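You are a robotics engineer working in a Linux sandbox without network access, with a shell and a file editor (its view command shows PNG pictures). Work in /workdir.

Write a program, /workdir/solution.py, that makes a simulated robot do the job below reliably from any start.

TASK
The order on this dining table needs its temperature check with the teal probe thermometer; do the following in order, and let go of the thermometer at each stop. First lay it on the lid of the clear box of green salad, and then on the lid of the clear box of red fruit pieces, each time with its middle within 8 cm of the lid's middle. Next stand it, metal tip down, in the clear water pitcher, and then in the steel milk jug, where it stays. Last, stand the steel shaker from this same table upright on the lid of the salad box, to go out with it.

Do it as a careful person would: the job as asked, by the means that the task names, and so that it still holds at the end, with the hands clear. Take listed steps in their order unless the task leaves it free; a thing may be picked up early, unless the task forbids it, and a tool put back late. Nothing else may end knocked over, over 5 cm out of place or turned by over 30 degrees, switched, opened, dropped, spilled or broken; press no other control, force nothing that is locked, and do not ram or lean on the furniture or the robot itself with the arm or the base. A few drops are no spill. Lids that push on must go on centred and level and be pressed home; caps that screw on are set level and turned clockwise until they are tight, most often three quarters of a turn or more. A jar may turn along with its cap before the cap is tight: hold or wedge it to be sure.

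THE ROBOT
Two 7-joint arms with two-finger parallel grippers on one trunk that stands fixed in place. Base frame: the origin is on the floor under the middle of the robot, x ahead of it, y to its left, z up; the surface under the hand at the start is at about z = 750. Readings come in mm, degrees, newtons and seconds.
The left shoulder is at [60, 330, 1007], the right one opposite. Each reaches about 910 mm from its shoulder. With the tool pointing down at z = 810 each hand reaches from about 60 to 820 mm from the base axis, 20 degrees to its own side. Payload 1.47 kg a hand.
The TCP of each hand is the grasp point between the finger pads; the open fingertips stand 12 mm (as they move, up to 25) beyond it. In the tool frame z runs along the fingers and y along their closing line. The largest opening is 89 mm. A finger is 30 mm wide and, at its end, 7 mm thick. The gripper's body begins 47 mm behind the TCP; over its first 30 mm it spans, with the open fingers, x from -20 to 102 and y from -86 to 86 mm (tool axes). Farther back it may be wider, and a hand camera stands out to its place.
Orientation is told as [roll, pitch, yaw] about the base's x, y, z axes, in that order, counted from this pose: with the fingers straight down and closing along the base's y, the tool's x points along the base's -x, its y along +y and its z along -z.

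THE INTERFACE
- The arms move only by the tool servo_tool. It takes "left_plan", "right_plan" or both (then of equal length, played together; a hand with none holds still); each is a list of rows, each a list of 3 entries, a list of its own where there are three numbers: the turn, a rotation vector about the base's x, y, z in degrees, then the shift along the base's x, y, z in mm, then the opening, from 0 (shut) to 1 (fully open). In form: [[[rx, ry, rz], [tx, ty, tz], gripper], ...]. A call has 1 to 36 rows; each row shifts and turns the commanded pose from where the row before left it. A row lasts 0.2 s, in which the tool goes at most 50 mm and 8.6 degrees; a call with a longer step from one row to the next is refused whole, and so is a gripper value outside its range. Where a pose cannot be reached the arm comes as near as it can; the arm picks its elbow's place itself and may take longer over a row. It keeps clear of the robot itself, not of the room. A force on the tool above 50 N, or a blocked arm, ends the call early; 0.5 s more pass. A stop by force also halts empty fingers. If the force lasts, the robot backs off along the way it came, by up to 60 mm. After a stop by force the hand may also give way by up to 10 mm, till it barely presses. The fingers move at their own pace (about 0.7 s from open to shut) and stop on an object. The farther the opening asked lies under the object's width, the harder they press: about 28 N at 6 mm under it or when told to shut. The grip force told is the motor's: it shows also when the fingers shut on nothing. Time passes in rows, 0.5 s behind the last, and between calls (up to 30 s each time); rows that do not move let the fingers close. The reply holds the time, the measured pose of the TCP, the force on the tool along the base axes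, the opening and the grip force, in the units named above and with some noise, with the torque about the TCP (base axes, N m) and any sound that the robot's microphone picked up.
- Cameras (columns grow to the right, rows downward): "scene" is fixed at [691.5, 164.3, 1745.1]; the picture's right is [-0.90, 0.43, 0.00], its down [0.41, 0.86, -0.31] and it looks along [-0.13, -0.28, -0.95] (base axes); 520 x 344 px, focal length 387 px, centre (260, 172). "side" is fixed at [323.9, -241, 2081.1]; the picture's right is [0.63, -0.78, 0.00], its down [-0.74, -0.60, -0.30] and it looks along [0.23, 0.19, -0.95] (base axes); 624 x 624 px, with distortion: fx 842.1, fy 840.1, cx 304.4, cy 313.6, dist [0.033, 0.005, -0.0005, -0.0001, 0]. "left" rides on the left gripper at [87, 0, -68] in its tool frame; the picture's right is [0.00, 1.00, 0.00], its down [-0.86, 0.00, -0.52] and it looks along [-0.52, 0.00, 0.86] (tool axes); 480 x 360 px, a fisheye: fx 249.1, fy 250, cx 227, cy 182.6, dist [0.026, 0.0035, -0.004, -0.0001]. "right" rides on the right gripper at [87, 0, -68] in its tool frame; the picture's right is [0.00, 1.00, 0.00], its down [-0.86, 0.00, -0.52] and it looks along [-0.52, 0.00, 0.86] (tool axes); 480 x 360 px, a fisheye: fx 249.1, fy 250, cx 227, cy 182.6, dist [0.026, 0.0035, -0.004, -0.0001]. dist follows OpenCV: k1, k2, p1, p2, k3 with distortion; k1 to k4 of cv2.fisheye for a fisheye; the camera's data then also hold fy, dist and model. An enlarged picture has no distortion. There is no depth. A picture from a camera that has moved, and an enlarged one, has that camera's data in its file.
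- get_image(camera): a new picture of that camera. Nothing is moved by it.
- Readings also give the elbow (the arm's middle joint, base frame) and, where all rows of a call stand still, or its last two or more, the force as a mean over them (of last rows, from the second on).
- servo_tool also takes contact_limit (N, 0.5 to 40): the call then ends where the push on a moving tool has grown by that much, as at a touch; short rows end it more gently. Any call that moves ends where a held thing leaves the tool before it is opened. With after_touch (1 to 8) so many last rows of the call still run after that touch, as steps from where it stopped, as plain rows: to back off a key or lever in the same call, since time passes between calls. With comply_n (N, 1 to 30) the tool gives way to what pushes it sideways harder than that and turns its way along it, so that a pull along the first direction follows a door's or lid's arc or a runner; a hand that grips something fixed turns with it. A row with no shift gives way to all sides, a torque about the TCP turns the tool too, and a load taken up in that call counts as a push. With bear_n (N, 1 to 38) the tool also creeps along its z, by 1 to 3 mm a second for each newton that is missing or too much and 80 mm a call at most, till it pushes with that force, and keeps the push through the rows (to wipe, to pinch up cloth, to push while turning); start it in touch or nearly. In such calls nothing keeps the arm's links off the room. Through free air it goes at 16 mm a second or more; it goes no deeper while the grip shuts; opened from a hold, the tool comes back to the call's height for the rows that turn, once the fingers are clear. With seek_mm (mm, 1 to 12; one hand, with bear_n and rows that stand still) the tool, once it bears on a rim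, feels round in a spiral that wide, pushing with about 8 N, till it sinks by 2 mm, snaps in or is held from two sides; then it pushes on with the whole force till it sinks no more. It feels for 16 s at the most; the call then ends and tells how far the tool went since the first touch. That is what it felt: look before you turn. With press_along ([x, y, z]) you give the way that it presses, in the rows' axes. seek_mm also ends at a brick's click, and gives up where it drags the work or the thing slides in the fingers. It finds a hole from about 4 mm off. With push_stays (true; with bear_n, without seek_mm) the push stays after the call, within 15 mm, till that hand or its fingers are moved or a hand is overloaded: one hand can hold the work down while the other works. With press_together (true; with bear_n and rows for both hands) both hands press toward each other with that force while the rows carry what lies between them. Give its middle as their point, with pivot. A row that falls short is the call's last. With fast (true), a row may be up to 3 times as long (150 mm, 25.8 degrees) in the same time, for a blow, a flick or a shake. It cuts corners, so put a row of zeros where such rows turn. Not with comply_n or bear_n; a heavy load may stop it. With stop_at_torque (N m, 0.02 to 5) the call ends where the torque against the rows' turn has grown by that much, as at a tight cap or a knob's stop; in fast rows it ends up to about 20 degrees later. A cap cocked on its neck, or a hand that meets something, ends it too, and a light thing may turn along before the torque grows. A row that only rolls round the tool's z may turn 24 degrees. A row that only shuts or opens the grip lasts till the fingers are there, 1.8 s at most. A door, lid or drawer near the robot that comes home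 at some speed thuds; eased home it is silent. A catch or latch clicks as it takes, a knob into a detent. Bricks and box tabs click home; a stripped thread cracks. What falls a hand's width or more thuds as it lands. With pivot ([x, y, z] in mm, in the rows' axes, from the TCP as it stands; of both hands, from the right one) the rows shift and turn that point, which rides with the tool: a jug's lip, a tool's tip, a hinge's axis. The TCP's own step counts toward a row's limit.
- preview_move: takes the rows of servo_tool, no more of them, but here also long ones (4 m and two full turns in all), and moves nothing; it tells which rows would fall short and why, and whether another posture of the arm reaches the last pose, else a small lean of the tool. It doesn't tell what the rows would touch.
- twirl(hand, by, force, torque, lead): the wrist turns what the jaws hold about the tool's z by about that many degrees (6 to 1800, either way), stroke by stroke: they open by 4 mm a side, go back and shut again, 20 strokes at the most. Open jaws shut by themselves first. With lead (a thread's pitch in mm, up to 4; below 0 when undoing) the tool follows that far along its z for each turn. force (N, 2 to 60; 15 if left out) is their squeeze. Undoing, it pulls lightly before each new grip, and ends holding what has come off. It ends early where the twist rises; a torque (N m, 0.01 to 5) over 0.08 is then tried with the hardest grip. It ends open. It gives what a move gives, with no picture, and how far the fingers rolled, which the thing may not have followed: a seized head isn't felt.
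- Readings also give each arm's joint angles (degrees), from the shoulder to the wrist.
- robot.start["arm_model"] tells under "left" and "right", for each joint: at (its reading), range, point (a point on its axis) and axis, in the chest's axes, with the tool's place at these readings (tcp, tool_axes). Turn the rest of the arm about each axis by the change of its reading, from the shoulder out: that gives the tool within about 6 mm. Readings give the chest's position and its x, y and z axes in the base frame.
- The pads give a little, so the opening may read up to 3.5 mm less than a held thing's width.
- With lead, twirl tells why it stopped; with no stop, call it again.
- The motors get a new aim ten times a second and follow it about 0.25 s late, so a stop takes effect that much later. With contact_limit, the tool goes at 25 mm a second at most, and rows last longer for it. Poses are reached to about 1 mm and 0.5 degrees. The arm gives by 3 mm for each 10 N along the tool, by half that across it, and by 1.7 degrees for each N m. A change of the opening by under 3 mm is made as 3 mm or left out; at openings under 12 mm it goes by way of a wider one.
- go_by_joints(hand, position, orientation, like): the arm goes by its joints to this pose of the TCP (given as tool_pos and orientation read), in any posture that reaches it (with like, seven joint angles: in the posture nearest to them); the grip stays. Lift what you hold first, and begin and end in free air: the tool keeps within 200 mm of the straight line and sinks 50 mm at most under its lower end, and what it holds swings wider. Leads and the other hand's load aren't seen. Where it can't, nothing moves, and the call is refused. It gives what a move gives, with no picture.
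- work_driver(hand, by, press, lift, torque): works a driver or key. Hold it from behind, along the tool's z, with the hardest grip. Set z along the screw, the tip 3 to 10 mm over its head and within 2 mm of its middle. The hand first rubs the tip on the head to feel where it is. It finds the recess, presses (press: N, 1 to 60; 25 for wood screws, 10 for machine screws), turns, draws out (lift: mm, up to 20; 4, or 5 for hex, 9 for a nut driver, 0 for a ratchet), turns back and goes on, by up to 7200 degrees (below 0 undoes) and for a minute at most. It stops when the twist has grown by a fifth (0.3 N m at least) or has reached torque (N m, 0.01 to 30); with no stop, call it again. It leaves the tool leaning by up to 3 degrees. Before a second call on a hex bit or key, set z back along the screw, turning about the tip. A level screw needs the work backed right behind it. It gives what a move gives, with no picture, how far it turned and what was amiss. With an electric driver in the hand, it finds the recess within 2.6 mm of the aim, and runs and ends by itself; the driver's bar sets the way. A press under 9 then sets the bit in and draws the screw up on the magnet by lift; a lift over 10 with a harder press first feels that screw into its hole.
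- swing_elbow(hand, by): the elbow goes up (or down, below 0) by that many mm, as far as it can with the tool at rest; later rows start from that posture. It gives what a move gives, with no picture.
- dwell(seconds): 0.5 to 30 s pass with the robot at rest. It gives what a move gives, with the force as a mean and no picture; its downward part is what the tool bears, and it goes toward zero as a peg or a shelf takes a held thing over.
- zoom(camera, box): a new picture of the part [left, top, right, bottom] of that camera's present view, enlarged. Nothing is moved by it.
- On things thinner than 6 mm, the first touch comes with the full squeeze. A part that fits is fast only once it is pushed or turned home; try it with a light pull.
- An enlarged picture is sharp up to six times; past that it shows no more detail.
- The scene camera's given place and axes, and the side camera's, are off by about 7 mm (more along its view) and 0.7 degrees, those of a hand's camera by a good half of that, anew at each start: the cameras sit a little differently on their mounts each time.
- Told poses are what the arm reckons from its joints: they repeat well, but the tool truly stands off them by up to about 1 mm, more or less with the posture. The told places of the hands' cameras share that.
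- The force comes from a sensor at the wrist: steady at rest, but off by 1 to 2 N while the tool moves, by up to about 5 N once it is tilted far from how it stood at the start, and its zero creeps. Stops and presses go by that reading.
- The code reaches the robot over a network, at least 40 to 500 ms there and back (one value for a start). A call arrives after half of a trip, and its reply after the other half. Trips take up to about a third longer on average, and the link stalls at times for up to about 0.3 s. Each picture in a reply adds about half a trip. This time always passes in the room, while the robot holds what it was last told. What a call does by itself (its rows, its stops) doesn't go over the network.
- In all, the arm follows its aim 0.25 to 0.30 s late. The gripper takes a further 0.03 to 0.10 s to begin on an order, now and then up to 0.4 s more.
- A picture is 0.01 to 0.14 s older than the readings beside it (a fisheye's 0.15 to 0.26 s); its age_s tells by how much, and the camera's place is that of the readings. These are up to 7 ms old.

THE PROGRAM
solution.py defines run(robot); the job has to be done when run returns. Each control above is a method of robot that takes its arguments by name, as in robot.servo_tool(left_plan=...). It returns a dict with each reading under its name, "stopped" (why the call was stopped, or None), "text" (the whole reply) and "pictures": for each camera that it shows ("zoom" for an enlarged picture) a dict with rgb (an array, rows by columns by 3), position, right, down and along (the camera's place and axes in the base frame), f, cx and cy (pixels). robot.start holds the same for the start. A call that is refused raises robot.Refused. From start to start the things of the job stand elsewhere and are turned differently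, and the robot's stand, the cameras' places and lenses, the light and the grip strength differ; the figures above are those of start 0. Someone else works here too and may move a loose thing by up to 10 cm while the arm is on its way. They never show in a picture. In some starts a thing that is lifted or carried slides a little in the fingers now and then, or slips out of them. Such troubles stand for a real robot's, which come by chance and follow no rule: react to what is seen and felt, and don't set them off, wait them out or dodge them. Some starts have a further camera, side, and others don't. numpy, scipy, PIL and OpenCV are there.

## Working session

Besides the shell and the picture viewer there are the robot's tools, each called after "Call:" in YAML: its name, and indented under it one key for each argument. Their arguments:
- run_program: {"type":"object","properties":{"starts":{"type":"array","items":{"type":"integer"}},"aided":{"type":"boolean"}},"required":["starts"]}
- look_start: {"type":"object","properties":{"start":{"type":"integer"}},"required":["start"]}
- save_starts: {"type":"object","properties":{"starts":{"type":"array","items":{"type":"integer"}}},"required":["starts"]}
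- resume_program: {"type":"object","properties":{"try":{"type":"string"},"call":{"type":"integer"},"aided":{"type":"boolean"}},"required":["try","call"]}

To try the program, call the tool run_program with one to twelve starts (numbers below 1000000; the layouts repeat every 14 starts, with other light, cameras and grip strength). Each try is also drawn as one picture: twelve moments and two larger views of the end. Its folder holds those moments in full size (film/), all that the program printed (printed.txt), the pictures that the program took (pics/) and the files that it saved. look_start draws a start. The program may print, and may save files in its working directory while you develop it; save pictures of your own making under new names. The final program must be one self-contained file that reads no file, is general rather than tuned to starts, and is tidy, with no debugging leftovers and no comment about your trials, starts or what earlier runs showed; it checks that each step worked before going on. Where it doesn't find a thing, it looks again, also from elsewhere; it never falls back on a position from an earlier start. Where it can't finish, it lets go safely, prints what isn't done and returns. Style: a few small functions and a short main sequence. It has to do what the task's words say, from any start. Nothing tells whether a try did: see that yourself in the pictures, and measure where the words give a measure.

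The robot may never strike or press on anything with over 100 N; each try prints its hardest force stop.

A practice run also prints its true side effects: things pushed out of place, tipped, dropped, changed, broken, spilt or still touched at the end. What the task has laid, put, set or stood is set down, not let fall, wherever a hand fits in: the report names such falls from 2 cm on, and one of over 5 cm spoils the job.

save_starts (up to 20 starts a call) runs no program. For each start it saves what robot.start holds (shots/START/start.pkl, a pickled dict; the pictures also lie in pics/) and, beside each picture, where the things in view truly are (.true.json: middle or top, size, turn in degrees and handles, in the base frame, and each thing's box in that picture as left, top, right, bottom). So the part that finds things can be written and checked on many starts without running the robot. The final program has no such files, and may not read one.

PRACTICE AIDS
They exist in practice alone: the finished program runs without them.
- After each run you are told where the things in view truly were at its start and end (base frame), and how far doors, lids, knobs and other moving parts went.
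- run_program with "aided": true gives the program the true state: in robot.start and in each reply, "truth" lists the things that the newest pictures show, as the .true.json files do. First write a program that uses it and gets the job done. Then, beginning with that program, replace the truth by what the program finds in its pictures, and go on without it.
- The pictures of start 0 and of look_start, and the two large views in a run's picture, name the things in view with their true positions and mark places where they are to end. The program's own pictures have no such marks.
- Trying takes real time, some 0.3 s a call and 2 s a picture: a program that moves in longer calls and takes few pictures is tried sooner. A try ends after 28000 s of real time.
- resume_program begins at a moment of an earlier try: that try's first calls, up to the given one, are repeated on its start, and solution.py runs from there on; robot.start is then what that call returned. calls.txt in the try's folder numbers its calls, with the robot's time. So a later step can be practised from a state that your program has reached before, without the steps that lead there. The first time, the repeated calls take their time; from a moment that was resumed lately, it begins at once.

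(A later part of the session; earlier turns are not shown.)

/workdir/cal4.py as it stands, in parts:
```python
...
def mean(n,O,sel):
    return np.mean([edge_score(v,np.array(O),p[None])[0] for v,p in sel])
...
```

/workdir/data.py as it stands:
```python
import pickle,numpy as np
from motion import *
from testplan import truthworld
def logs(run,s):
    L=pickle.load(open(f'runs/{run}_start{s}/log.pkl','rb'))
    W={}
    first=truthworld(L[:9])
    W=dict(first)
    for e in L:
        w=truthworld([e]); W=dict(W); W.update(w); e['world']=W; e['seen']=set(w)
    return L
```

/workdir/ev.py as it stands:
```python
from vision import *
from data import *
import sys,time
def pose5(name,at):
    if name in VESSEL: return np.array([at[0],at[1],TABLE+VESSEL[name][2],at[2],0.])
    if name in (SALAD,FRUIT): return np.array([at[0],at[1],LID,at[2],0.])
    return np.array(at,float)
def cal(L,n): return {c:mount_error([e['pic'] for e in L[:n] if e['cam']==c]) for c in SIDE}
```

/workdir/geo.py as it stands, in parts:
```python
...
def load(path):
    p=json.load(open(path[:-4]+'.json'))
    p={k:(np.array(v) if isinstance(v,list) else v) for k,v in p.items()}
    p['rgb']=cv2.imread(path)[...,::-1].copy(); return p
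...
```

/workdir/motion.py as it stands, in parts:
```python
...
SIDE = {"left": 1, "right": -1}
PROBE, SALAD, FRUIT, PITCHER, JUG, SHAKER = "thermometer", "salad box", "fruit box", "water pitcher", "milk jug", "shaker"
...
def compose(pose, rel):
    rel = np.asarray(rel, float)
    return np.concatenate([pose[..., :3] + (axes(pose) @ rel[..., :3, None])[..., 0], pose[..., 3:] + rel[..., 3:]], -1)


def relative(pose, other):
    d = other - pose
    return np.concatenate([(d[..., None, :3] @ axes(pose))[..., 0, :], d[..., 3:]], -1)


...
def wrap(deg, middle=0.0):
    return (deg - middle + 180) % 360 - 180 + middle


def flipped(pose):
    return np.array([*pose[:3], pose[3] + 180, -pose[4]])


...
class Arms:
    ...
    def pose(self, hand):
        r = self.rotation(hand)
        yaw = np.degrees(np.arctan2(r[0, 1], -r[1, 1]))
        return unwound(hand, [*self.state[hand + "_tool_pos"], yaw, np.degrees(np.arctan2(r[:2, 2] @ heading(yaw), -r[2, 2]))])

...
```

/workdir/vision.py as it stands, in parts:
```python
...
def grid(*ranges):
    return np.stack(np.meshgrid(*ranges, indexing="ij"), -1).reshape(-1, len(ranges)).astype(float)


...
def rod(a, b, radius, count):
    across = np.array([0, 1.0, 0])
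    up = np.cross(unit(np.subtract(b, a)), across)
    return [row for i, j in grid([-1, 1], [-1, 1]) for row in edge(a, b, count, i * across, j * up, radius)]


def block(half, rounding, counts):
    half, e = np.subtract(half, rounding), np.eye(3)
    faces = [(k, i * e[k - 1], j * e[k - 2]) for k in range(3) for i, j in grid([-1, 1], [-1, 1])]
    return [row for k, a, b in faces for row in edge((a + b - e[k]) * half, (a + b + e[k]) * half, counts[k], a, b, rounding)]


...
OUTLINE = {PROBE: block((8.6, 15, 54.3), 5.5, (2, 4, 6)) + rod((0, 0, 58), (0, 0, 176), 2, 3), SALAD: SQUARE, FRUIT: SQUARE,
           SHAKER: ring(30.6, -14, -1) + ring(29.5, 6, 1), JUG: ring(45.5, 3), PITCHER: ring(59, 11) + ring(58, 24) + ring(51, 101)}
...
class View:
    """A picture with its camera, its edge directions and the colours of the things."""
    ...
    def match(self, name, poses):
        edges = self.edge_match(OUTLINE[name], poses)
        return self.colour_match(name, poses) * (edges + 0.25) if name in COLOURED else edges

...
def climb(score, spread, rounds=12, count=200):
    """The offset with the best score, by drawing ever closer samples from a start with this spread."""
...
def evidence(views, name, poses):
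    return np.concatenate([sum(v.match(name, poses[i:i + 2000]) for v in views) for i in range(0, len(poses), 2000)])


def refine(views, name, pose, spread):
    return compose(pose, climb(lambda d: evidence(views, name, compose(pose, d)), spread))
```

```bash
cd /workdir; cat >> vision.py <<'E'


def scene_error(picture, world):
    """How far the fixed camera sits off its told place, from where the things show."""
    view = View(picture, np.zeros(3))
    score = lambda shifts: sum(view.match(n, p - np.pad(shifts @ view.frame, ((0, 0), (0, 2)))) for n, p in world.items())
    shifts = grid(range(-45, 46, 3), range(-45, 46, 3), range(-40, 41, 10))
    start = shifts[np.argmax(score(shifts))]
    return start + climb(lambda d: score(start + d), [2, 2, 6])
E
cat > ev2.py <<'E'
from ev import *
import vision
rng=np.random.default_rng(1)
R={}
for s in range(8):
    L=logs('008',s); sh=cal(L,7)
    W={n:pose5(n,a) for n,a in L[0]['world'].items()}
    sh['scene']=scene_error(L[7]['pic'],W); v=View(L[7]['pic'],sh['scene'])
    print(s,sh['scene'].round(1),[round(float(v.match(n,p[None])[0]),2) for n,p in W.items()])
    i=8
    while i<len(L):
        j=i
        while j<len(L) and L[j]['tag']==L[i]['tag'] and L[j]['cam'] not in [e['cam'] for e in L[i:j]]: j+=1
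        E=L[i:j]; i=j; tag=E[0]['tag']; r=E[0]['r']
        hand=min(SIDE,key=lambda h:abs(abs(r[h+'_tool_pos'][1])-450)<5 and abs(r[h+'_tool_pos'][0]-350)<5)
        T=E[-1]['world'][PROBE]
        name=SHAKER if (i>40 and 'salad' in tag) else PROBE
        if tag=='miss' or name==SHAKER and tag.startswith('hover'): continue
        T=E[-1]['world'][name]
        V={e['cam']:View(e['pic'],sh[e['cam']]) for e in E}
        kind=tag.split()[0]+' '+('shaker' if name==SHAKER else 'lying' if T[4]>62 else 'stand')
        for mode,views in(('own',[V[hand]]),('all',list(V.values()))):
            if name==SHAKER: sp=[5,5,0,0,0]; g=compose(T,rng.normal(0,1,5)*[4,4,0,0,0])
            elif tag.startswith('hover'): sp=[4,1,4,0.5,4]; g=compose(T,rng.normal(0,1,5)*[3,0,3,0,3])
            else: sp=[4,5,5,4,3]; g=compose(T,rng.normal(0,1,5)*[2,4,4,3,2])
            p=refine(views,name,g,sp); d=relative(T,p); tip=np.linalg.norm(compose(p,[0,0,180,0,0])[:3]-compose(T,[0,0,180,0,0])[:3])
            R.setdefault((kind,mode),[]).append([*d,tip,V[hand].match(name,p[None])[0]])
            if np.abs(d[:3]).max()>5 or np.abs(d[3:]).max()>5: print('   ',s,j,tag,mode,d.round(1),np.round([v.match(name,p[None])[0] for v in views],2),np.round([v.match(name,T[None])[0] for v in views],2))
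for k in sorted(R):
    a=np.array(R[k]); print(k,len(a),'mean',a.mean(0).round(1),'sd',a.std(0).round(1),'minscore',a[:,-1].min().round(2))
E
time python3 ev2.py
```

```text
0 [ 3.6 -0.2 -2.1] [1.53, 0.85, 0.77, 1.34, 0.73, 1.2]
    0 11 ready salad box own [ 4.1 -0.2 -2.8  0.2  8.4] [1.59] [1.38]
    0 19 after salad box all [5.7 0.9 2.1 0.  8. ] [0.   1.44 1.08] [0.   1.13 1.1 ]
    0 22 ready fruit box all [8.  0.4 2.5 0.1 6.4] [1.54 0.   1.18] [1.42 0.   1.09]
    0 38 hover water pitcher all [-5.2  1.9 -0.2  1.4  2. ] [0.   0.71 0.78] [0.   0.37 0.26]
    0 41 after water pitcher own [ 4.2  0.1 -3.4 -0.7 -5.2] [1.53] [1.]
1 [1.6 4.7 0.2] [1.61, 0.68, 0.56, 1.7, 0.63, 1.2]
    1 19 after salad box own [-3.9 -1.1  2.1 -0.3 -7.9] [1.55] [1.06]
    1 24 grip fruit box own [ 0.9 -0.8  1.5 -1.5  6.2] [1.22] [0.71]
    1 24 grip fruit box all [ 0.8 -0.8  1.5 -1.5  6.1] [1.22 0.  ] [0.71 0.  ]
    1 33 ready water pitcher own [ 5.3 -0.7 -0.8  0.2 -3.7] [1.7] [1.31]
    1 38 hover water pitcher own [ 5.9  0.8 -2.2  1.6 -2.5] [1.29] [0.91]
2 [-12.6 -14.5  -0.7] [1.29, 0.51, 0.65, 1.26, 0.8, 1.31]
    2 22 ready fruit box all [-4.8  2.3 -0.3 -0.3  5.3] [1.55 0.89 0.05] [0.89 0.97 0.1 ]
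    2 33 ready water pitcher own [ 1.3  0.7  4.3 -0.6 -6.8] [1.48] [1.13]
    2 49 hover milk jug all [ 0.8 -2.5  7.7  0.6 -4.8] [1.13 0.   0.01] [0.41 0.   0.07]
3 [7.7 1.1 6.2] [1.51, 0.88, 0.7, 1.6, 0.78, 1.45]
    3 11 ready salad box own [ 2.1 -0.3  0.7 -1.1  5.9] [1.6] [1.11]
    3 19 after salad box own [ 2.3 -0.1 -0.2 -0.6  5.2] [1.59] [1.4]
    3 19 after salad box all [ 2.3 -0.1 -0.2 -0.6  5.1] [1.59 0.   0.  ] [1.4 0.  0. ]
    3 22 ready fruit box own [ 2.4  0.3 -0.8 -0.4  6.6] [1.63] [1.34]
    3 22 ready fruit box all [ 2.8  0.3 -0.8 -0.4  7. ] [1.63 0.   0.  ] [1.34 0.   0.  ]
    3 30 after fruit box own [ 4.4 -1.2 -1.7 -0.9  7.8] [1.56] [1.06]
    3 52 after milk jug all [ 4.6 -0.3 -6.3 -2.2 -1.5] [1.48 0.18 0.  ] [1.27 0.   0.  ]
    3 57 grip salad box own [-1.   5.4  0.   0.   0. ] [0.6] [0.41]
    3 57 grip salad box all [-1.   5.4  0.   0.   0. ] [0.6  0.01] [0.41 0.03]
4 [-3.2  7.2 -1.8] [1.58, 0.48, 0.73, 1.62, 0.51, 1.16]
    4 13 grip salad box all [-10.8   0.9  -1.5   0.9 -15.8] [0.99 1.1 ] [0.71 0.53]
    4 19 after salad box own [ 2.   1.1  0.9 -0.6 -5.7] [1.49] [1.18]
    4 19 after salad box all [ 1.7  1.2  1.1 -0.6 -5.9] [1.5  0.05 0.01] [1.18 0.05 0.  ]
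    4 41 after water pitcher own [ 5.5 -0.  -1.   1.8 -3.8] [1.55] [1.38]
    4 52 after milk jug all [-2.4  0.1  5.9 -0.1  2.3] [0.   1.21 0.46] [0.   1.09 0.32]
5 [ 3.5  4.5 -0.8] [1.55, 0.66, 0.57, 1.57, 0.85, 1.02]
    5 13 grip salad box all [-2.6  0.9  0.8 -0.4 -6.5] [1.48 0.29] [1.05 0.26]
    5 57 grip salad box own [ 20.5 -30.7   0.    0.    0. ] [0.16] [0.]
6 [25.6  5.8 -4.7] [1.5, 0.72, 0.69, 1.45, 0.88, 1.23]
    6 11 ready salad box own [ 4.9 -1.   0.6 -0.   7.4] [1.73] [1.06]
    6 11 ready salad box all [ 1.9 -5.   0.7 -0.2  3. ] [1.05 1.43 0.26] [1.06 0.53 0.19]
    6 22 ready fruit box own [ 2.5 -0.5  0.1 -0.1  6.3] [1.59] [1.29]
    6 41 after water pitcher own [ 0.2  1.7  6.3 -0.6 -6.8] [1.57] [0.84]
    6 49 hover milk jug own [ 1.5  1.4  6.5  0.8 -4.4] [1.29] [0.6]
    6 49 hover milk jug all [-1.9  1.7  9.4  1.9 -2.6] [0.   1.18 0.28] [0.   0.6  0.17]
7 [-7.6 -2.6  1.5] [1.65, 0.72, 0.69, 1.14, 0.64, 1.4]
    7 11 ready salad box own [ 3.7  1.6  0.2 -1.   5.9] [1.65] [1.01]
    7 16 hover salad box own [-1.3  0.9  1.1  0.5 -6.4] [1.5] [0.96]
    7 38 hover water pitcher own [ 5.1  1.5 -1.9  0.8 -2.3] [1.21] [0.79]
    7 52 after milk jug all [ 3.4 -1.5 -5.4 -0.9 -1.1] [1.49 0.16 0.38] [0.97 0.08 0.3 ]
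('after lying', 'all') 16 mean [ 0.3  0.   0.6 -0.2  0.4  7.6  1.6] sd [2.3 1.1 1.2 0.3 3.2 8.  0.1] minscore 1.4
('after lying', 'own') 16 mean [ 0.4  0.   0.2 -0.2 -0.4  9.1  1.6] sd [2.2 1.2 1.  0.4 3.6 8.8 0.1] minscore 1.4
('after shaker', 'all') 8 mean [0.3 0.3 0.  0.  0.  1.2 1.5] sd [0.6 1.2 0.  0.  0.  0.8 0.3] minscore 1.02
('after shaker', 'own') 8 mean [0.3 0.3 0.  0.  0.  1.2 1.5] sd [0.7 1.3 0.  0.  0.  0.8 0.3] minscore 1.02
('after stand', 'all') 16 mean [ 0.2  0.3 -0.5 -0.6  0.3  5.   1.4] sd [2.1 1.2 3.1 1.  1.5 2.1 0.1] minscore 1.21
('after stand', 'own') 16 mean [ 2.1  0.3 -1.7 -0.5 -1.7  6.5  1.5] sd [1.6 1.2 2.5 1.1 2.  4.7 0.1] minscore 1.3
('grip lying', 'all') 24 mean [-0.8  0.4 -0.1 -0.1 -0.3  9.3  1.5] sd [ 2.4  1.2  1.1  0.5  4.1 12.   0.2] minscore 0.99
('grip lying', 'own') 24 mean [ 0.5  0.3  0.  -0.2  0.2  7.9  1.6] sd [0.7 0.8 1.3 0.5 2.9 4.7 0.2] minscore 1.22
('grip shaker', 'all') 9 mean [-0.3  0.4  0.   0.   0.   1.7  0.9] sd [1.2 1.9 0.  0.  0.  1.6 0.5] minscore 0.0
('grip shaker', 'own') 9 mean [ 2.1 -2.9  0.   0.   0.   5.7  0.9] sd [ 6.6 10.   0.   0.   0.  11.1  0.5] minscore 0.16
('grip stand', 'all') 8 mean [ 1.4  0.1 -0.2  0.3 -0.9  2.8  1.7] sd [0.9 0.9 0.5 0.9 0.8 1.5 0.1] minscore 1.64
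('grip stand', 'own') 8 mean [ 1.5  0.2  0.1  0.3 -1.3  3.9  1.7] sd [0.6 0.9 1.1 0.9 1.2 3.  0.1] minscore 1.62
('hover lying', 'all') 16 mean [-0.1  0.2 -0.2 -0.1  0.2  5.6  1.3] sd [1.3 0.9 0.7 0.4 1.9 3.5 0.1] minscore 1.06
('hover lying', 'own') 16 mean [ 0.5  0.1 -0.  -0.2  0.2  7.3  1.4] sd [1.  0.9 0.7 0.5 2.6 4.8 0.1] minscore 1.09
('hover stand', 'all') 16 mean [-0.   0.5  0.9  0.4 -0.4  6.4  1.2] sd [2.5 1.  3.6 1.  2.2 4.8 0.2] minscore 0.71
('hover stand', 'own') 16 mean [ 2.5  0.5 -0.6  0.2 -1.5  6.1  1.3] sd [1.7 1.  2.6 1.  1.9 3.7 0.2] minscore 0.97
('ready lying', 'all') 24 mean [-0.6  0.   0.2 -0.2  1.1  8.6  1.5] sd [2.7 1.5 1.4 0.4 3.  6.6 0.2] minscore 1.05
('ready lying', 'own') 24 mean [ 1.5  0.2  0.1 -0.2  1.1 12.7  1.6] sd [2.  1.1 1.3 0.4 4.3 8.4 0.1] minscore 1.44
('ready shaker', 'all') 10 mean [ 0.3 -0.1  0.   0.   0.   1.2  1.3] sd [0.6 1.4 0.  0.  0.  0.9 0.3] minscore 0.61
('ready shaker', 'own') 10 mean [0.1 0.  0.  0.  0.  1.4 1.3] sd [0.8 1.5 0.  0.  0.  0.9 0.3] minscore 0.65
('ready stand', 'all') 8 mean [-0.6 -0.1  1.1 -0.1  0.8  3.4  1.6] sd [0.9 1.1 1.5 0.9 0.6 1.7 0.1] minscore 1.44
('ready stand', 'own') 8 mean [ 0.4 -0.3 -0.5  0.3  0.4  3.7  1.7] sd [0.9 1.3 1.3 0.9 0.7 1.3 0.1] minscore 1.47
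real	0m33.906s
user	0m30.906s
sys	0m0.695s
```

```bash
cd /workdir; cat > ev3.py <<'E'
from ev import *
import vision,os
if not os.path.exists('cases.pkl'):
  C=[]
  for s in range(8):
    L=logs('008',s); sh=cal(L,7)
    W={n:pose5(n,a) for n,a in L[0]['world'].items()}
    sh['scene']=scene_error(L[7]['pic'],W)
    i=8
    while i<len(L):
        j=i
        while j<len(L) and L[j]['tag']==L[i]['tag'] and L[j]['cam'] not in [e['cam'] for e in L[i:j]]: j+=1
        E=L[i:j]; i=j; tag=E[0]['tag']; r=E[0]['r']
        hand=min(SIDE,key=lambda h:abs(abs(r[h+'_tool_pos'][1])-450)<5 and abs(r[h+'_tool_pos'][0]-350)<5)
        name=SHAKER if (i>40 and 'salad' in tag) else PROBE
        C.append(dict(s=s,j=j,tag=tag,hand=hand,name=name,world={n:pose5(n,a) for n,a in E[-1]['world'].items()},pics={e['cam']:(e['pic'],sh[e['cam']]) for e in E},r=r))
  pickle.dump(C,open('cases.pkl','wb'))
C=pickle.load(open('cases.pkl','rb'))
def test(label,rounds,count,prior,kinds=('hover',)):
    rng=np.random.default_rng(1); R={}
    for c in C:
        if c['name']!=PROBE or c['tag'].split()[0] not in kinds: continue
        T=c['world'][PROBE]; v=View(*c['pics'][c['hand']])
        sp=np.array([4,1,4,0.5,4]); g=compose(T,rng.normal(0,1,5)*[3,0,3,0,3])
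        p=compose(g,climb(lambda d:evidence([v],PROBE,compose(g,d))-prior*((d/sp)**2).sum(1),sp,rounds,count))
        tip=relative(T,compose(p,[0,0,180,0,0]))[0]
        R.setdefault(c['tag'][:11],[]).append([*relative(T,p),tip,v.match(PROBE,p[None])[0]])
    print(label)
    for k in sorted(R):
        a=np.array(R[k]); print('   ',k,len(a),'mean',a.mean(0).round(1),'sd',a.std(0).round(1),a[:,-1].mean().round(3))
if __name__=='__main__':
    test('12',12,200,0); test('30',30,300,0)
    vision.LOGC=300; test('30 lin',30,300,0)
    OUTLINE[PROBE]=block((8.6,15,54.3),5.5,(3,6,12))+rod((0,0,58),(0,0,176),2,8); test('30 lin dense',30,300,0)
    vision.LOGC=25; test('30 log dense',30,300,0)
E
time python3 ev3.py
```

```text
12
    hover fruit 8 mean [ 0.3 -0.1 -0.3 -0.3  0.2  1.   1.3] sd [0.9 1.1 0.4 0.4 1.8 5.9 0.1] 1.344
    hover milk  8 mean [ 1.1  0.1  1.8  0.3 -1.6 -3.9  1.4] sd [0.8 1.1 3.7 0.9 1.1 3.3 0.2] 1.356
    hover salad 8 mean [ 0.5  0.3  0.7  0.1 -0.2 -0.   1.4] sd [ 1.1  0.7  1.8  0.5  3.4 10.8  0.1] 1.415
    hover water 8 mean [ 4.1  0.9 -2.6  0.2 -1.2  0.4  1.1] sd [1.  0.5 0.7 0.8 2.2 6.5 0.1] 1.145
30
    hover fruit 8 mean [ 0.3 -0.1 -0.3 -0.3  0.2  1.1  1.3] sd [0.9 1.1 0.4 0.4 1.8 6.  0.1] 1.347
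    hover milk  8 mean [ 1.   0.1  1.9  0.4 -1.5 -3.8  1.4] sd [0.7 1.1 3.7 1.  1.2 3.7 0.2] 1.368
    hover salad 8 mean [0.4 0.3 0.1 0.  0.4 1.6 1.4] sd [ 0.9  0.7  0.8  0.5  3.5 11.3  0.1] 1.43
    hover water 8 mean [ 4.1  1.  -2.7  0.2 -1.2  0.4  1.1] sd [0.9 0.5 0.6 0.8 2.2 6.5 0.1] 1.149
30 lin
    hover fruit 8 mean [ 0.9 -0.1 -0.7 -0.4  0.2  1.6  1.3] sd [1.1 1.1 1.4 0.4 1.8 6.2 0.1] 1.306
    hover milk  8 mean [ 1.2  0.1  1.   0.4 -0.9 -1.7  1.3] sd [0.5 1.1 3.3 1.  0.8 2.7 0.2] 1.312
    hover salad 8 mean [0.5 0.3 0.1 0.1 0.2 1.2 1.4] sd [ 1.   0.7  0.8  0.4  3.5 11.3  0.1] 1.376
    hover water 8 mean [ 4.9  0.9 -2.3  0.2 -2.3 -2.3  1.1] sd [1.  0.5 0.4 1.  1.7 5.1 0.1] 1.122
30 lin dense
    hover fruit 8 mean [-0.4 -0.1 -0.4 -0.4  0.  -0.3  1.2] sd [ 2.8  1.3  0.5  0.5  3.2 12.2  0.1] 1.201
    hover milk  8 mean [ 1.6  0.1  2.6  0.7 -3.  -8.   1.2] sd [0.8 1.1 4.1 1.  2.2 7.  0.1] 1.233
    hover salad 8 mean [ 0.5  0.3 -0.5  0.1  1.5  5.1  1.3] sd [0.9 0.7 1.  0.4 2.8 9.  0.1] 1.257
    hover water 8 mean [ 5.1  0.8 -2.  -0.  -3.3 -5.3  1.1] sd [ 1.1  0.5  1.   1.   4.1 11.8  0.1] 1.107
30 log dense
    hover fruit 8 mean [ 0.1 -0.  -0.1 -0.3 -0.1 -0.1  1.2] sd [1.2 1.1 0.6 0.4 2.  6.1 0.1] 1.238
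    hover milk  8 mean [ 0.9  0.1  4.5  0.4 -2.7 -7.5  1.3] sd [0.8 1.2 5.6 1.  1.7 5.6 0.2] 1.258
    hover salad 8 mean [-0.   0.3 -0.4  0.   1.   3.2  1.3] sd [0.8 0.7 0.9 0.4 2.2 6.7 0.1] 1.312
    hover water 8 mean [ 4.6  0.9 -2.   0.1 -3.  -4.7  1.1] sd [ 1.3  0.5  1.   0.9  4.2 12.1  0.1] 1.121
real	0m32.312s
user	0m29.893s
sys	0m1.085s
```

```bash
cd /workdir; cat > ev4.py <<'E'
from ev3 import *
from motion import Arms
def handpose(c):
    A=Arms.__new__(Arms); A.state=c['r']; return A.pose(c['hand'])
def facing(T,h): return T if abs(wrap(T[3]-h[3]))<90 else flipped(T)
def rel(h,T):
    d=relative(h,T); d[3]=wrap(d[3]); return d
def test(label,prior,use=None,show=False):
    R={}
    for a,b in zip(C,C[1:]):
        if not(a['name']==PROBE and a['tag'].startswith('grip') and b['tag'].startswith('hover')): continue
        ha,hb=handpose(a),handpose(b); Ta,Tb=facing(a['world'][PROBE],ha),facing(b['world'][PROBE],hb)
        sp=np.array([4,1.5,4,1,4]); out=[]; r0=rel(ha,Ta)
        for c,h in((a,ha),(b,hb)):
            v=View(*c['pics'][c['hand']]); g=compose(h,r0)
            p=compose(g,climb(lambda d:evidence([v],PROBE,compose(g,d))-prior*((d/sp)**2).sum(1),sp,14,200))
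            out.append(rel(h,p))
        tru=rel(hb,Tb); est=r0+out[1]-out[0]
        tipf=lambda r:compose(r,[0,0,180,0,0])
        tipe=lambda r:relative(Tb,compose(compose(hb,r),[0,0,180,0,0]))[[0,2]]
        R.setdefault(b['tag'][6:11],[]).append([*(est-tru)[[0,2,4]],*tipe(est),*tipe(r0)])
        if show and np.abs((tru-r0)[[0,2,4]]).max()>1.5: print('    slide',a['s'],b['tag'],(tru-r0)[[0,2,4]].round(1),'est',(est-r0)[[0,2,4]].round(1))
    print(label)
    for k in sorted(R):
        a=np.array(R[k]); print('   ',k,len(a),'rms',np.sqrt((a**2).mean(0)).round(1),'max',np.abs(a).max(0).round(1))
if __name__=='__main__':
    test('stem',0,show=True); test('stem prior',0.02)
    OUTLINE[PROBE]=block((8.6,15,54.3),5.5,(2,4,6)); test('nostem',0); test('nostem prior',0.02,show=True)
E
time python3 ev4.py
```

```text
    slide 0 hover salad box [ 3.4 -0.3  0. ] est [ 0.4 -0.2  0.3]
    slide 0 hover water pitcher [ 2.3  0.5 -0.1] est [  4.5   2.4 -10.9]
    slide 1 hover salad box [-0.1  2.6  2.2] est [-1.3  1.7  3.1]
    slide 1 hover fruit box [-1.8  4.5  5.3] est [-2.5  3.  -3.7]
    slide 1 hover water pitcher [-0.6  5.  -3.9] est [-0.5  0.2 -1.4]
    slide 2 hover water pitcher [ 1.5  1.8 -0.2] est [ 1.5 -2.9 -0.9]
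    slide 2 hover milk jug [ 1.7 -0.1 -1.7] est [ 1.   7.9 -4.4]
    slide 4 hover water pitcher [ 0.2  3.6 -2.3] est [-0.4 -1.9  1.7]
    slide 4 hover milk jug [-4.2  4.8 -4.2] est [-4.6  5.4 -3.8]
    slide 7 hover salad box [-1.6  0.2 -0. ] est [ 0.2  0.8 -2.5]
stem
    fruit 8 rms [  1.1   1.7   3.5  10.3 179.9   4.3 179.9] max [  2.3   3.7   9.1  27.2 181.6  11.9 180.8]
    milk  8 rms [  0.7   2.9   1.1   4.2 181.1   6.6 179.3] max [  1.7   8.    2.7  10.4 187.6  17.8 180.9]
    salad 8 rms [  1.7   0.6   1.2   4.1 180.1   2.1 179.8] max [  3.    0.9   2.5   8.3 182.3   4.6 182.4]
    water 8 rms [  1.4   4.3   4.5  15.1 177.1   6.8 178.4] max [  2.5   5.5  10.8  34.1 179.7  16.  180.1]
stem prior
    fruit 8 rms [  0.7   1.5   3.1   8.9 179.7   4.3 179.9] max [  1.6   2.4   7.9  22.7 181.5  11.9 180.8]
    milk  8 rms [  1.    0.7   1.1   2.9 180.3   6.6 179.3] max [  2.3   1.7   2.6   5.7 181.2  17.8 180.9]
    salad 8 rms [  1.4   1.1   1.4   4.3 180.    2.1 179.8] max [  2.7   2.3   2.9   7.6 182.1   4.6 182.4]
    water 8 rms [  0.8   4.    2.9  10.9 176.6   6.8 178.4] max [  1.6   5.4   4.3  16.9 178.8  16.  180.1]
nostem
    fruit 8 rms [  0.8   0.7   3.4  10.5 179.7   4.3 179.9] max [  1.7   1.4   9.5  29.3 181.6  11.9 180.8]
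    milk  8 rms [  0.8   3.    0.9   3.5 181.2   6.6 179.3] max [  1.7   8.4   1.9   8.4 188.   17.8 180.9]
    salad 8 rms [  2.2   0.8   1.1   3.8 180.6   2.1 179.8] max [  4.2   1.5   1.7   5.5 183.7   4.6 182.4]
    water 8 rms [  1.4   4.5   3.4  12.2 176.9   6.8 178.4] max [  2.3   5.4   7.9  27.  182.6  16.  180.1]
    slide 0 hover salad box [ 3.4 -0.3  0. ] est [ 0.7 -0.3 -0.3]
    slide 0 hover water pitcher [ 2.3  0.5 -0.1] est [ 0.8 -4.5  0.8]
    slide 1 hover salad box [-0.1  2.6  2.2] est [-1.3  2.6  1.1]
    slide 1 hover fruit box [-1.8  4.5  5.3] est [-2.6  2.8 -3.4]
    slide 1 hover water pitcher [-0.6  5.  -3.9] est [ 0.1 -0.2 -2.5]
    slide 2 hover water pitcher [ 1.5  1.8 -0.2] est [ 0.7 -2.6  0.4]
    slide 2 hover milk jug [ 1.7 -0.1 -1.7] est [-0.3  1.1  0.6]
    slide 4 hover water pitcher [ 0.2  3.6 -2.3] est [-1.  -1.7  2.8]
    slide 4 hover milk jug [-4.2  4.8 -4.2] est [-4.7  5.2 -3.7]
    slide 7 hover salad box [-1.6  0.2 -0. ] est [-0.5  0.5 -0.2]
nostem prior
    fruit 8 rms [  0.8   1.3   3.3   9.8 179.7   4.3 179.9] max [  1.6   2.4   8.8  26.3 181.5  11.9 180.8]
    milk  8 rms [  1.    0.6   1.    2.6 180.3   6.6 179.3] max [  2.    1.3   2.3   4.9 180.8  17.8 180.9]
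    salad 8 rms [  1.5   0.9   1.4   4.1 180.3   2.1 179.8] max [  2.7   2.1   3.    7.4 182.1   4.6 182.4]
    water 8 rms [  0.9   4.2   2.7  10.6 176.6   6.8 178.4] max [  1.5   5.4   5.2  19.4 179.3  16.  180.1]
real	0m15.332s
user	0m13.784s
sys	0m0.520s
```

```bash
cd /workdir; cat runs/008_start1/notes.txt | cut -c1-220; grep -h "down\|width" runs/008_start[0234]/notes.txt | cut -c1-110; grep -m3 -i "stop" runs/008_start1/calls.txt | cut -c1-600; ls runs/008_start1
```

```text
{'thermometer': [366.0, -191.0, 760.0, 4.0, 90.0], 'salad box': [810.0, 47.0, -125.0], 'fruit box': [384.0, 50.0, 0.0], 'shaker': [440.0, 230.0, 859.0, 0.0, 0.0], 'water pitcher': [540.0, -300.0, -90.0], 'milk jug': [650
thermometer -> salad box left score 94 room 84 grip [ 371. -190.  781.    4.   25.] t 31.1
  width 32.0 [0.3, -0.5, 0.3] [-62.6, -62.0, 117.3, 101.9, 43.8, 41.1, 46.6]
  way [[371.0, -190.0, 826.0, 4.0, 25.0], [763.0, 72.0, 1036.0, -50.0, 25.0], [801.0, 58.0, 886.0, -50.0, 25.0]]
  carried width 32.0 slide [-0.4 -0.4  2.9 -0.4  2.3] [-148.7, -65.4, 141.3, 43.5, 55.1, 62.3, -51.3]
  down [-0.1 -0.7 -0.5  0.  -0.2] [0.5, -0.5, 2.4]
  result [797.  62. 820. -50.  90.] goal [797.  62. 820. -50.  90.]
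thermometer -> fruit box left score 129 room 34 grip [809.  47. 842. -50.  30.] t 61.9
  width 32.0 [0.4, -0.9, 0.6] [-147.3, -67.1, 144.3, 49.3, 61.0, 52.6, -57.9]
  way [[791.0, 54.0, 962.0, -50.0, 30.0], [384.0, 50.0, 987.0, 10.0, 30.0], [384.0, 50.0, 887.0, 10.0, 30.0]]
  carried width 32.0 slide [-1.4  0.8  4.3  0.5  5.3] [-31.1, -51.5, 83.5, 145.7, 45.9, 34.8, 28.3]
  stopped stopped in row 8 (left hand): the force on the tool changed by as much as was asked; the commanded p [384.5  50.5 844.6  10.2  24.7] [384.8  51.  842.1  10.   24.7]
  down [-0.3 -0.5  0.5  0.2  0. ] [-0.1, -0.3, 0.9]
  result [364.  46. 820.  10.  90.] goal [364.  47. 820.  10.  90.]
thermometer -> water pitcher right score 121 room 150 grip [317.  37. 841.  10.  45.] t 102.7
  width 32.0 [2.7, -1.4, 2.5] [37.8, 3.0, 28.0, 144.9, -86.8, 37.0, 131.0]
  way [[317.0, 37.0, 886.0, 10.0, 45.0], [472.0, -243.0, 1199.0, -40.0, -17.0], [472.0, -243.0, 1149.0, -40.0, -17.0]]
  carried width 32.0 slide [-1.1 -0.5  4.1 -0.5 -3.9] [24.7, 0.8, -20.6, 85.2, 12.5, 105.7, 46.3]
  down [ 0.2  0.3 -2.9 -0.1  0.1] [-0.3, 0.4, -0.3]
  result [ 507. -273.  912.  -40.   29.] goal [ 508. -273.  916.  -40.   28.]
thermometer -> milk jug right score 141 room 26 grip [ 490. -258.  956.  -40.   19.] t 141.6
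  width 32.0 [0.9, 0.7, 0.1] [18.1, -13.2, -2.3, 136.6, -22.3, 47.5, 69.3]
  way [[456.0, -230.0, 1138.0, -40.0, 19.0], [575.0, 15.0, 1171.0, 40.0, 16.0], [575.0, 15.0, 1146.0, 40.0, 16.0]]
  carried width 32.0 slide [-0.7 -0.1  1.1 -1.6  0.3] [27.7, 17.9, 7.0, 69.8, -0.4, 76.2, -5.8]
  stopped stopped in row 20 (right hand): the force on the tool changed by as much as was asked; the commanded [606.8  40.3 963.4  39.9  15.6] [606.5  41.3 963.5  40.   15.9]
  down [ 0.3 -1.  -2.1 -0.1 -0.3] [0.7, -0.2, -0.1]
  result [622.  54. 914.  40.  28.] goal [621.  54. 919.  40.  26.]
shaker -> salad box left score 116 room 82 grip [439. 229. 861.  60.  40.] t 183.2
  width 63.2 [-0.5, 0.6, 0.0] [-55.4, -68.9, 90.6, 144.0, 41.3, 46.9, 61.9]
  way [[439.0, 229.0, 931.0, 60.0, 40.0], [762.0, 65.0, 1166.0, -20.0, 40.0], [809.0, 47.0, 966.0, -20.0, 40.0]]
  carried width 63.2 slide [ 0.1 -0.6 -0.2 -0.1 -0. ] [-132.1, -52.7, 135.7, 67.9, 52.6, 34.7, -25.5]
  down [-0.6  0.4 -0.3  0.1  0.2] [0.8, -0.8, 0.7]
  result [810.  47. 919.   0.   0.] goal [810.  47. 919. -20.   0.]
  width 32.0 [-0.8, 0.0, 2.7] [49.4, 18.1, -34.0, 137.8, 89.2, 42.7, -135.9]
  carried width 32.0 slide [ 3.1  1.4  0.2 -0.8  0. ] [46.7, 73.8, -53.6, 47.4, 53.7, 36.7, -1.7]
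  down [ 0.2  0.5  0.6 -0.3  0.5] [-0.3, 0.4, 1.6]
  width 32.0 [0.0, -0.1, 0.3] [48.4, 77.0, -50.4, 49.7, 26.0, 30.0, 36.7]
  carried width 32.0 slide [ 0.2 -0.9  0.5  0.2  0. ] [-31.9, 35.2, 57.7, 116.0, 27.2, 24.3, -88.3]
  down [ 0.3 -0.4 -0.2 -0.3  0. ] [0.4, -0.1, 0.6]
  width 32.0 [0.1, -0.2, 0.1] [-0.5, 35.8, 20.5, 96.6, 30.7, 49.9, -104.2]
  carried width 32.0 slide [ 2.5 -0.4 -0.1  1.4 -0. ] [0.9, 19.9, -1.1, 61.9, 19.7, 118.0, 46.1]
  down [-0.   0.2 -2.9 -0.2 -0. ] [-0.3, -0.7, -0.3]
  width 32.0 [-0.4, 0.4, 0.1] [-0.1, -6.4, 16.7, 132.6, -35.8, 42.2, 81.9]
  carried width 32.0 slide [ 0.9 -0.2 -0.7 -0.  -0.1] [4.8, 21.6, 17.0, 69.8, -16.1, 65.0, 23.0]
  down [-0.5  0.8 -1.5 -0.   0.1] [-0.4, 0.5, -0.1]
  width 62.6 [-0.2, -0.3, 0.3] [-59.8, -68.0, 98.4, 145.7, 41.4, 25.6, 54.4]
  carried width 62.6 slide [-0.8  0.3  0.3  0.3 -0.2] [-145.1, -64.0, 151.0, 46.7, 39.6, 24.7, -16.1]
  down [ 0.3 -0.5 -0.5  0.1 -0.1] [-0.1, -0.1, 0.4]
  width 32.0 [-0.1, 0.3, 0.4] [35.8, 17.2, 0.4, 133.2, -29.5, 20.9, 69.3]
  carried width 32.0 slide [-1.3  1.2 -0.2 -0.7 -0.3] [25.0, 30.9, 15.0, 94.5, -10.4, 40.5, 3.6]
  down [0.3 0.1 0.1 0.3 0. ] [0.1, 0.5, 0.1]
  width 32.0 [0.1, -0.1, 0.1] [81.9, 57.9, -72.3, 98.7, 52.6, 62.3, 36.4]
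  carried width 32.0 slide [ 0.6 -0.5  0.3  0.  -0.1] [147.8, 23.9, -116.4, 143.1, 40.2, 48.3, -76.6]
  down [ 0.4 -0.2  0.  -0.2  0.1] [-0.1, -0.5, 0.1]
  width 32.0 [1.2, 0.5, -0.1] [65.1, 15.6, -30.2, 132.2, 87.9, 50.1, -133.6]
  carried width 32.0 slide [ 1.7  0.8  1.3 -1.3  0. ] [20.8, 1.2, -2.4, 84.2, 8.6, 102.1, 49.7]
  down [-0.5 -0.  -3.1 -0.1 -0.1] [-0.1, 0.3, -0.2]
  width 32.0 [-0.4, -0.4, 0.8] [54.0, 22.3, -3.1, 96.0, -8.1, 42.7, 24.2]
  carried width 32.0 slide [ 2.   1.3 -0.2  2.2 -1.8] [33.0, 19.8, -19.3, 68.0, 2.3, 77.2, 15.3]
  down [-0.   0.4 -1.9  0.  -0. ] [0.7, -0.5, 0.2]
  width 63.2 [-0.3, 0.5, 0.1] [58.6, 46.2, 2.0, 79.3, -3.8, 24.5, 2.9]
  carried width 63.2 slide [-0.4  0.3 -0.6 -0.2  0.1] [40.1, 16.2, -2.6, 108.8, 4.9, 25.2, -6.4]
  down [ 0.5  0.7  0.8 -0.2  0.1] [-0.3, 0.4, 1.4]
  width 32.0 [-0.4, 0.8, 0.2] [59.8, 25.7, 3.2, 121.4, 12.2, 19.5, -32.6]
  carried width 32.0 slide [-1.8 -1.1  1.5 -0.2  0.7] [30.2, 42.8, -18.0, 75.6, 16.8, 48.7, -11.0]
  down [ 0.5 -0.2 -0.6  0.1  0.4] [0.4, 0.1, 2.1]
  width 32.0 [0.1, 0.1, -0.1] [30.0, 46.3, -17.3, 77.3, 18.3, 43.7, -12.1]
  carried width 32.0 slide [-0.2 -0.1 -0.6  0.3 -0.1] [61.6, -9.7, -23.3, 144.6, -23.5, 34.4, 56.3]
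  down [ 0.1 -0.5 -0.1  0.2  0.1] [-0.2, 0.2, 0.1]
  width 32.0 [0.4, 0.3, -0.1] [35.3, 17.4, 36.1, 131.3, -85.6, 55.2, 134.7]
  carried width 32.0 slide [ 0.4  0.6  0.5 -1.2 -0.5] [16.2, -10.2, -1.4, 97.2, 9.2, 99.7, 55.9]
  down [ 0.1  0.7 -2.7  0.  -0.2] [0.3, 0.2, -1.0]
  width 32.0 [0.0, 0.6, 0.4] [63.0, 23.9, -8.4, 93.9, -1.4, 43.5, 15.4]
  carried width 32.0 slide [ 0.4 -2.   0.9  3.  -0.1] [43.6, 29.8, -10.8, 52.3, 6.4, 82.1, -5.0]
  down [ 0.3  1.1 -3.  -0.3  0.3] [0.8, -0.6, 0.0]
  width 63.5 [-0.3, -0.2, 0.1] [-67.2, -84.9, 78.0, 143.7, 60.0, 82.1, 58.5]
  carried width 63.5 slide [-5.9 -2.7  0.5 -0.   0.2] [-124.1, -60.7, 104.5, 67.6, 67.4, 71.8, -29.2]
  down [ 0.  -0.6  0.8  0.1  0.1] [-0.3, 0.5, -1.5]
  width 31.8 [0.1, 0.1, 0.1] [17.3, 46.9, 45.8, 102.4, -31.4, 37.2, -36.6]
  carried width 31.8 slide [-0.2  0.8  1.   0.1 -0. ] [3.8, 36.1, 24.0, 88.0, -20.8, 44.7, 14.7]
  down [ 0.1  0.2 -0.9 -0.2  0.1] [0.4, 0.1, 0.2]
  width 31.8 [0.2, -0.4, 0.1] [5.4, 39.4, 21.3, 90.0, -21.4, 38.9, 15.8]
  carried width 31.8 slide [-0.3  0.2 -0.2  0.1 -0.7] [-14.3, 26.5, 49.4, 110.9, -12.6, 42.0, -41.0]
  down [ 0.3  0.1  0.3  0.1 -0.4] [-0.4, -0.3, 2.8]
  width 31.8 [1.1, 0.2, 0.8] [-1.4, 27.3, 22.3, 111.6, 43.5, 45.7, -113.9]
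  carried width 31.8 slide [-0.9  1.2  2.9  0.2 -2.3] [-9.1, 4.7, 12.4, 81.0, 14.5, 109.9, 46.2]
  down [-0.3  0.1 -2.9 -0.3 -0.3] [0.0, -0.4, -0.5]
  width 31.8 [-0.2, 0.6, 0.5] [17.1, -12.7, -0.7, 136.1, -22.7, 48.1, 71.9]
  carried width 31.8 slide [-3.6  0.4  4.6  0.4 -4.4] [18.5, 12.0, 0.4, 77.3, -5.5, 75.7, 19.9]
  down [ 0.3 -0.3 -2.2  0.2 -0.2] [0.1, 1.3, 1.4]
  width 62.9 [0.5, 0.2, 0.4] [21.8, -11.4, 1.0, 151.3, -2.6, 30.3, 9.7]
  carried width 62.9 slide [-0.9  0.2  1.  -0.3 -0.1] [21.2, 31.9, 1.9, 76.1, -1.7, 62.0, 3.7]
  down [ 0.4 -0.2 -0.1 -0.2  0.1] [0.6, -0.5, 1.4]
calls.txt
film
film.png
log.pkl
notes.txt
pics
printed.txt
solution.py
```

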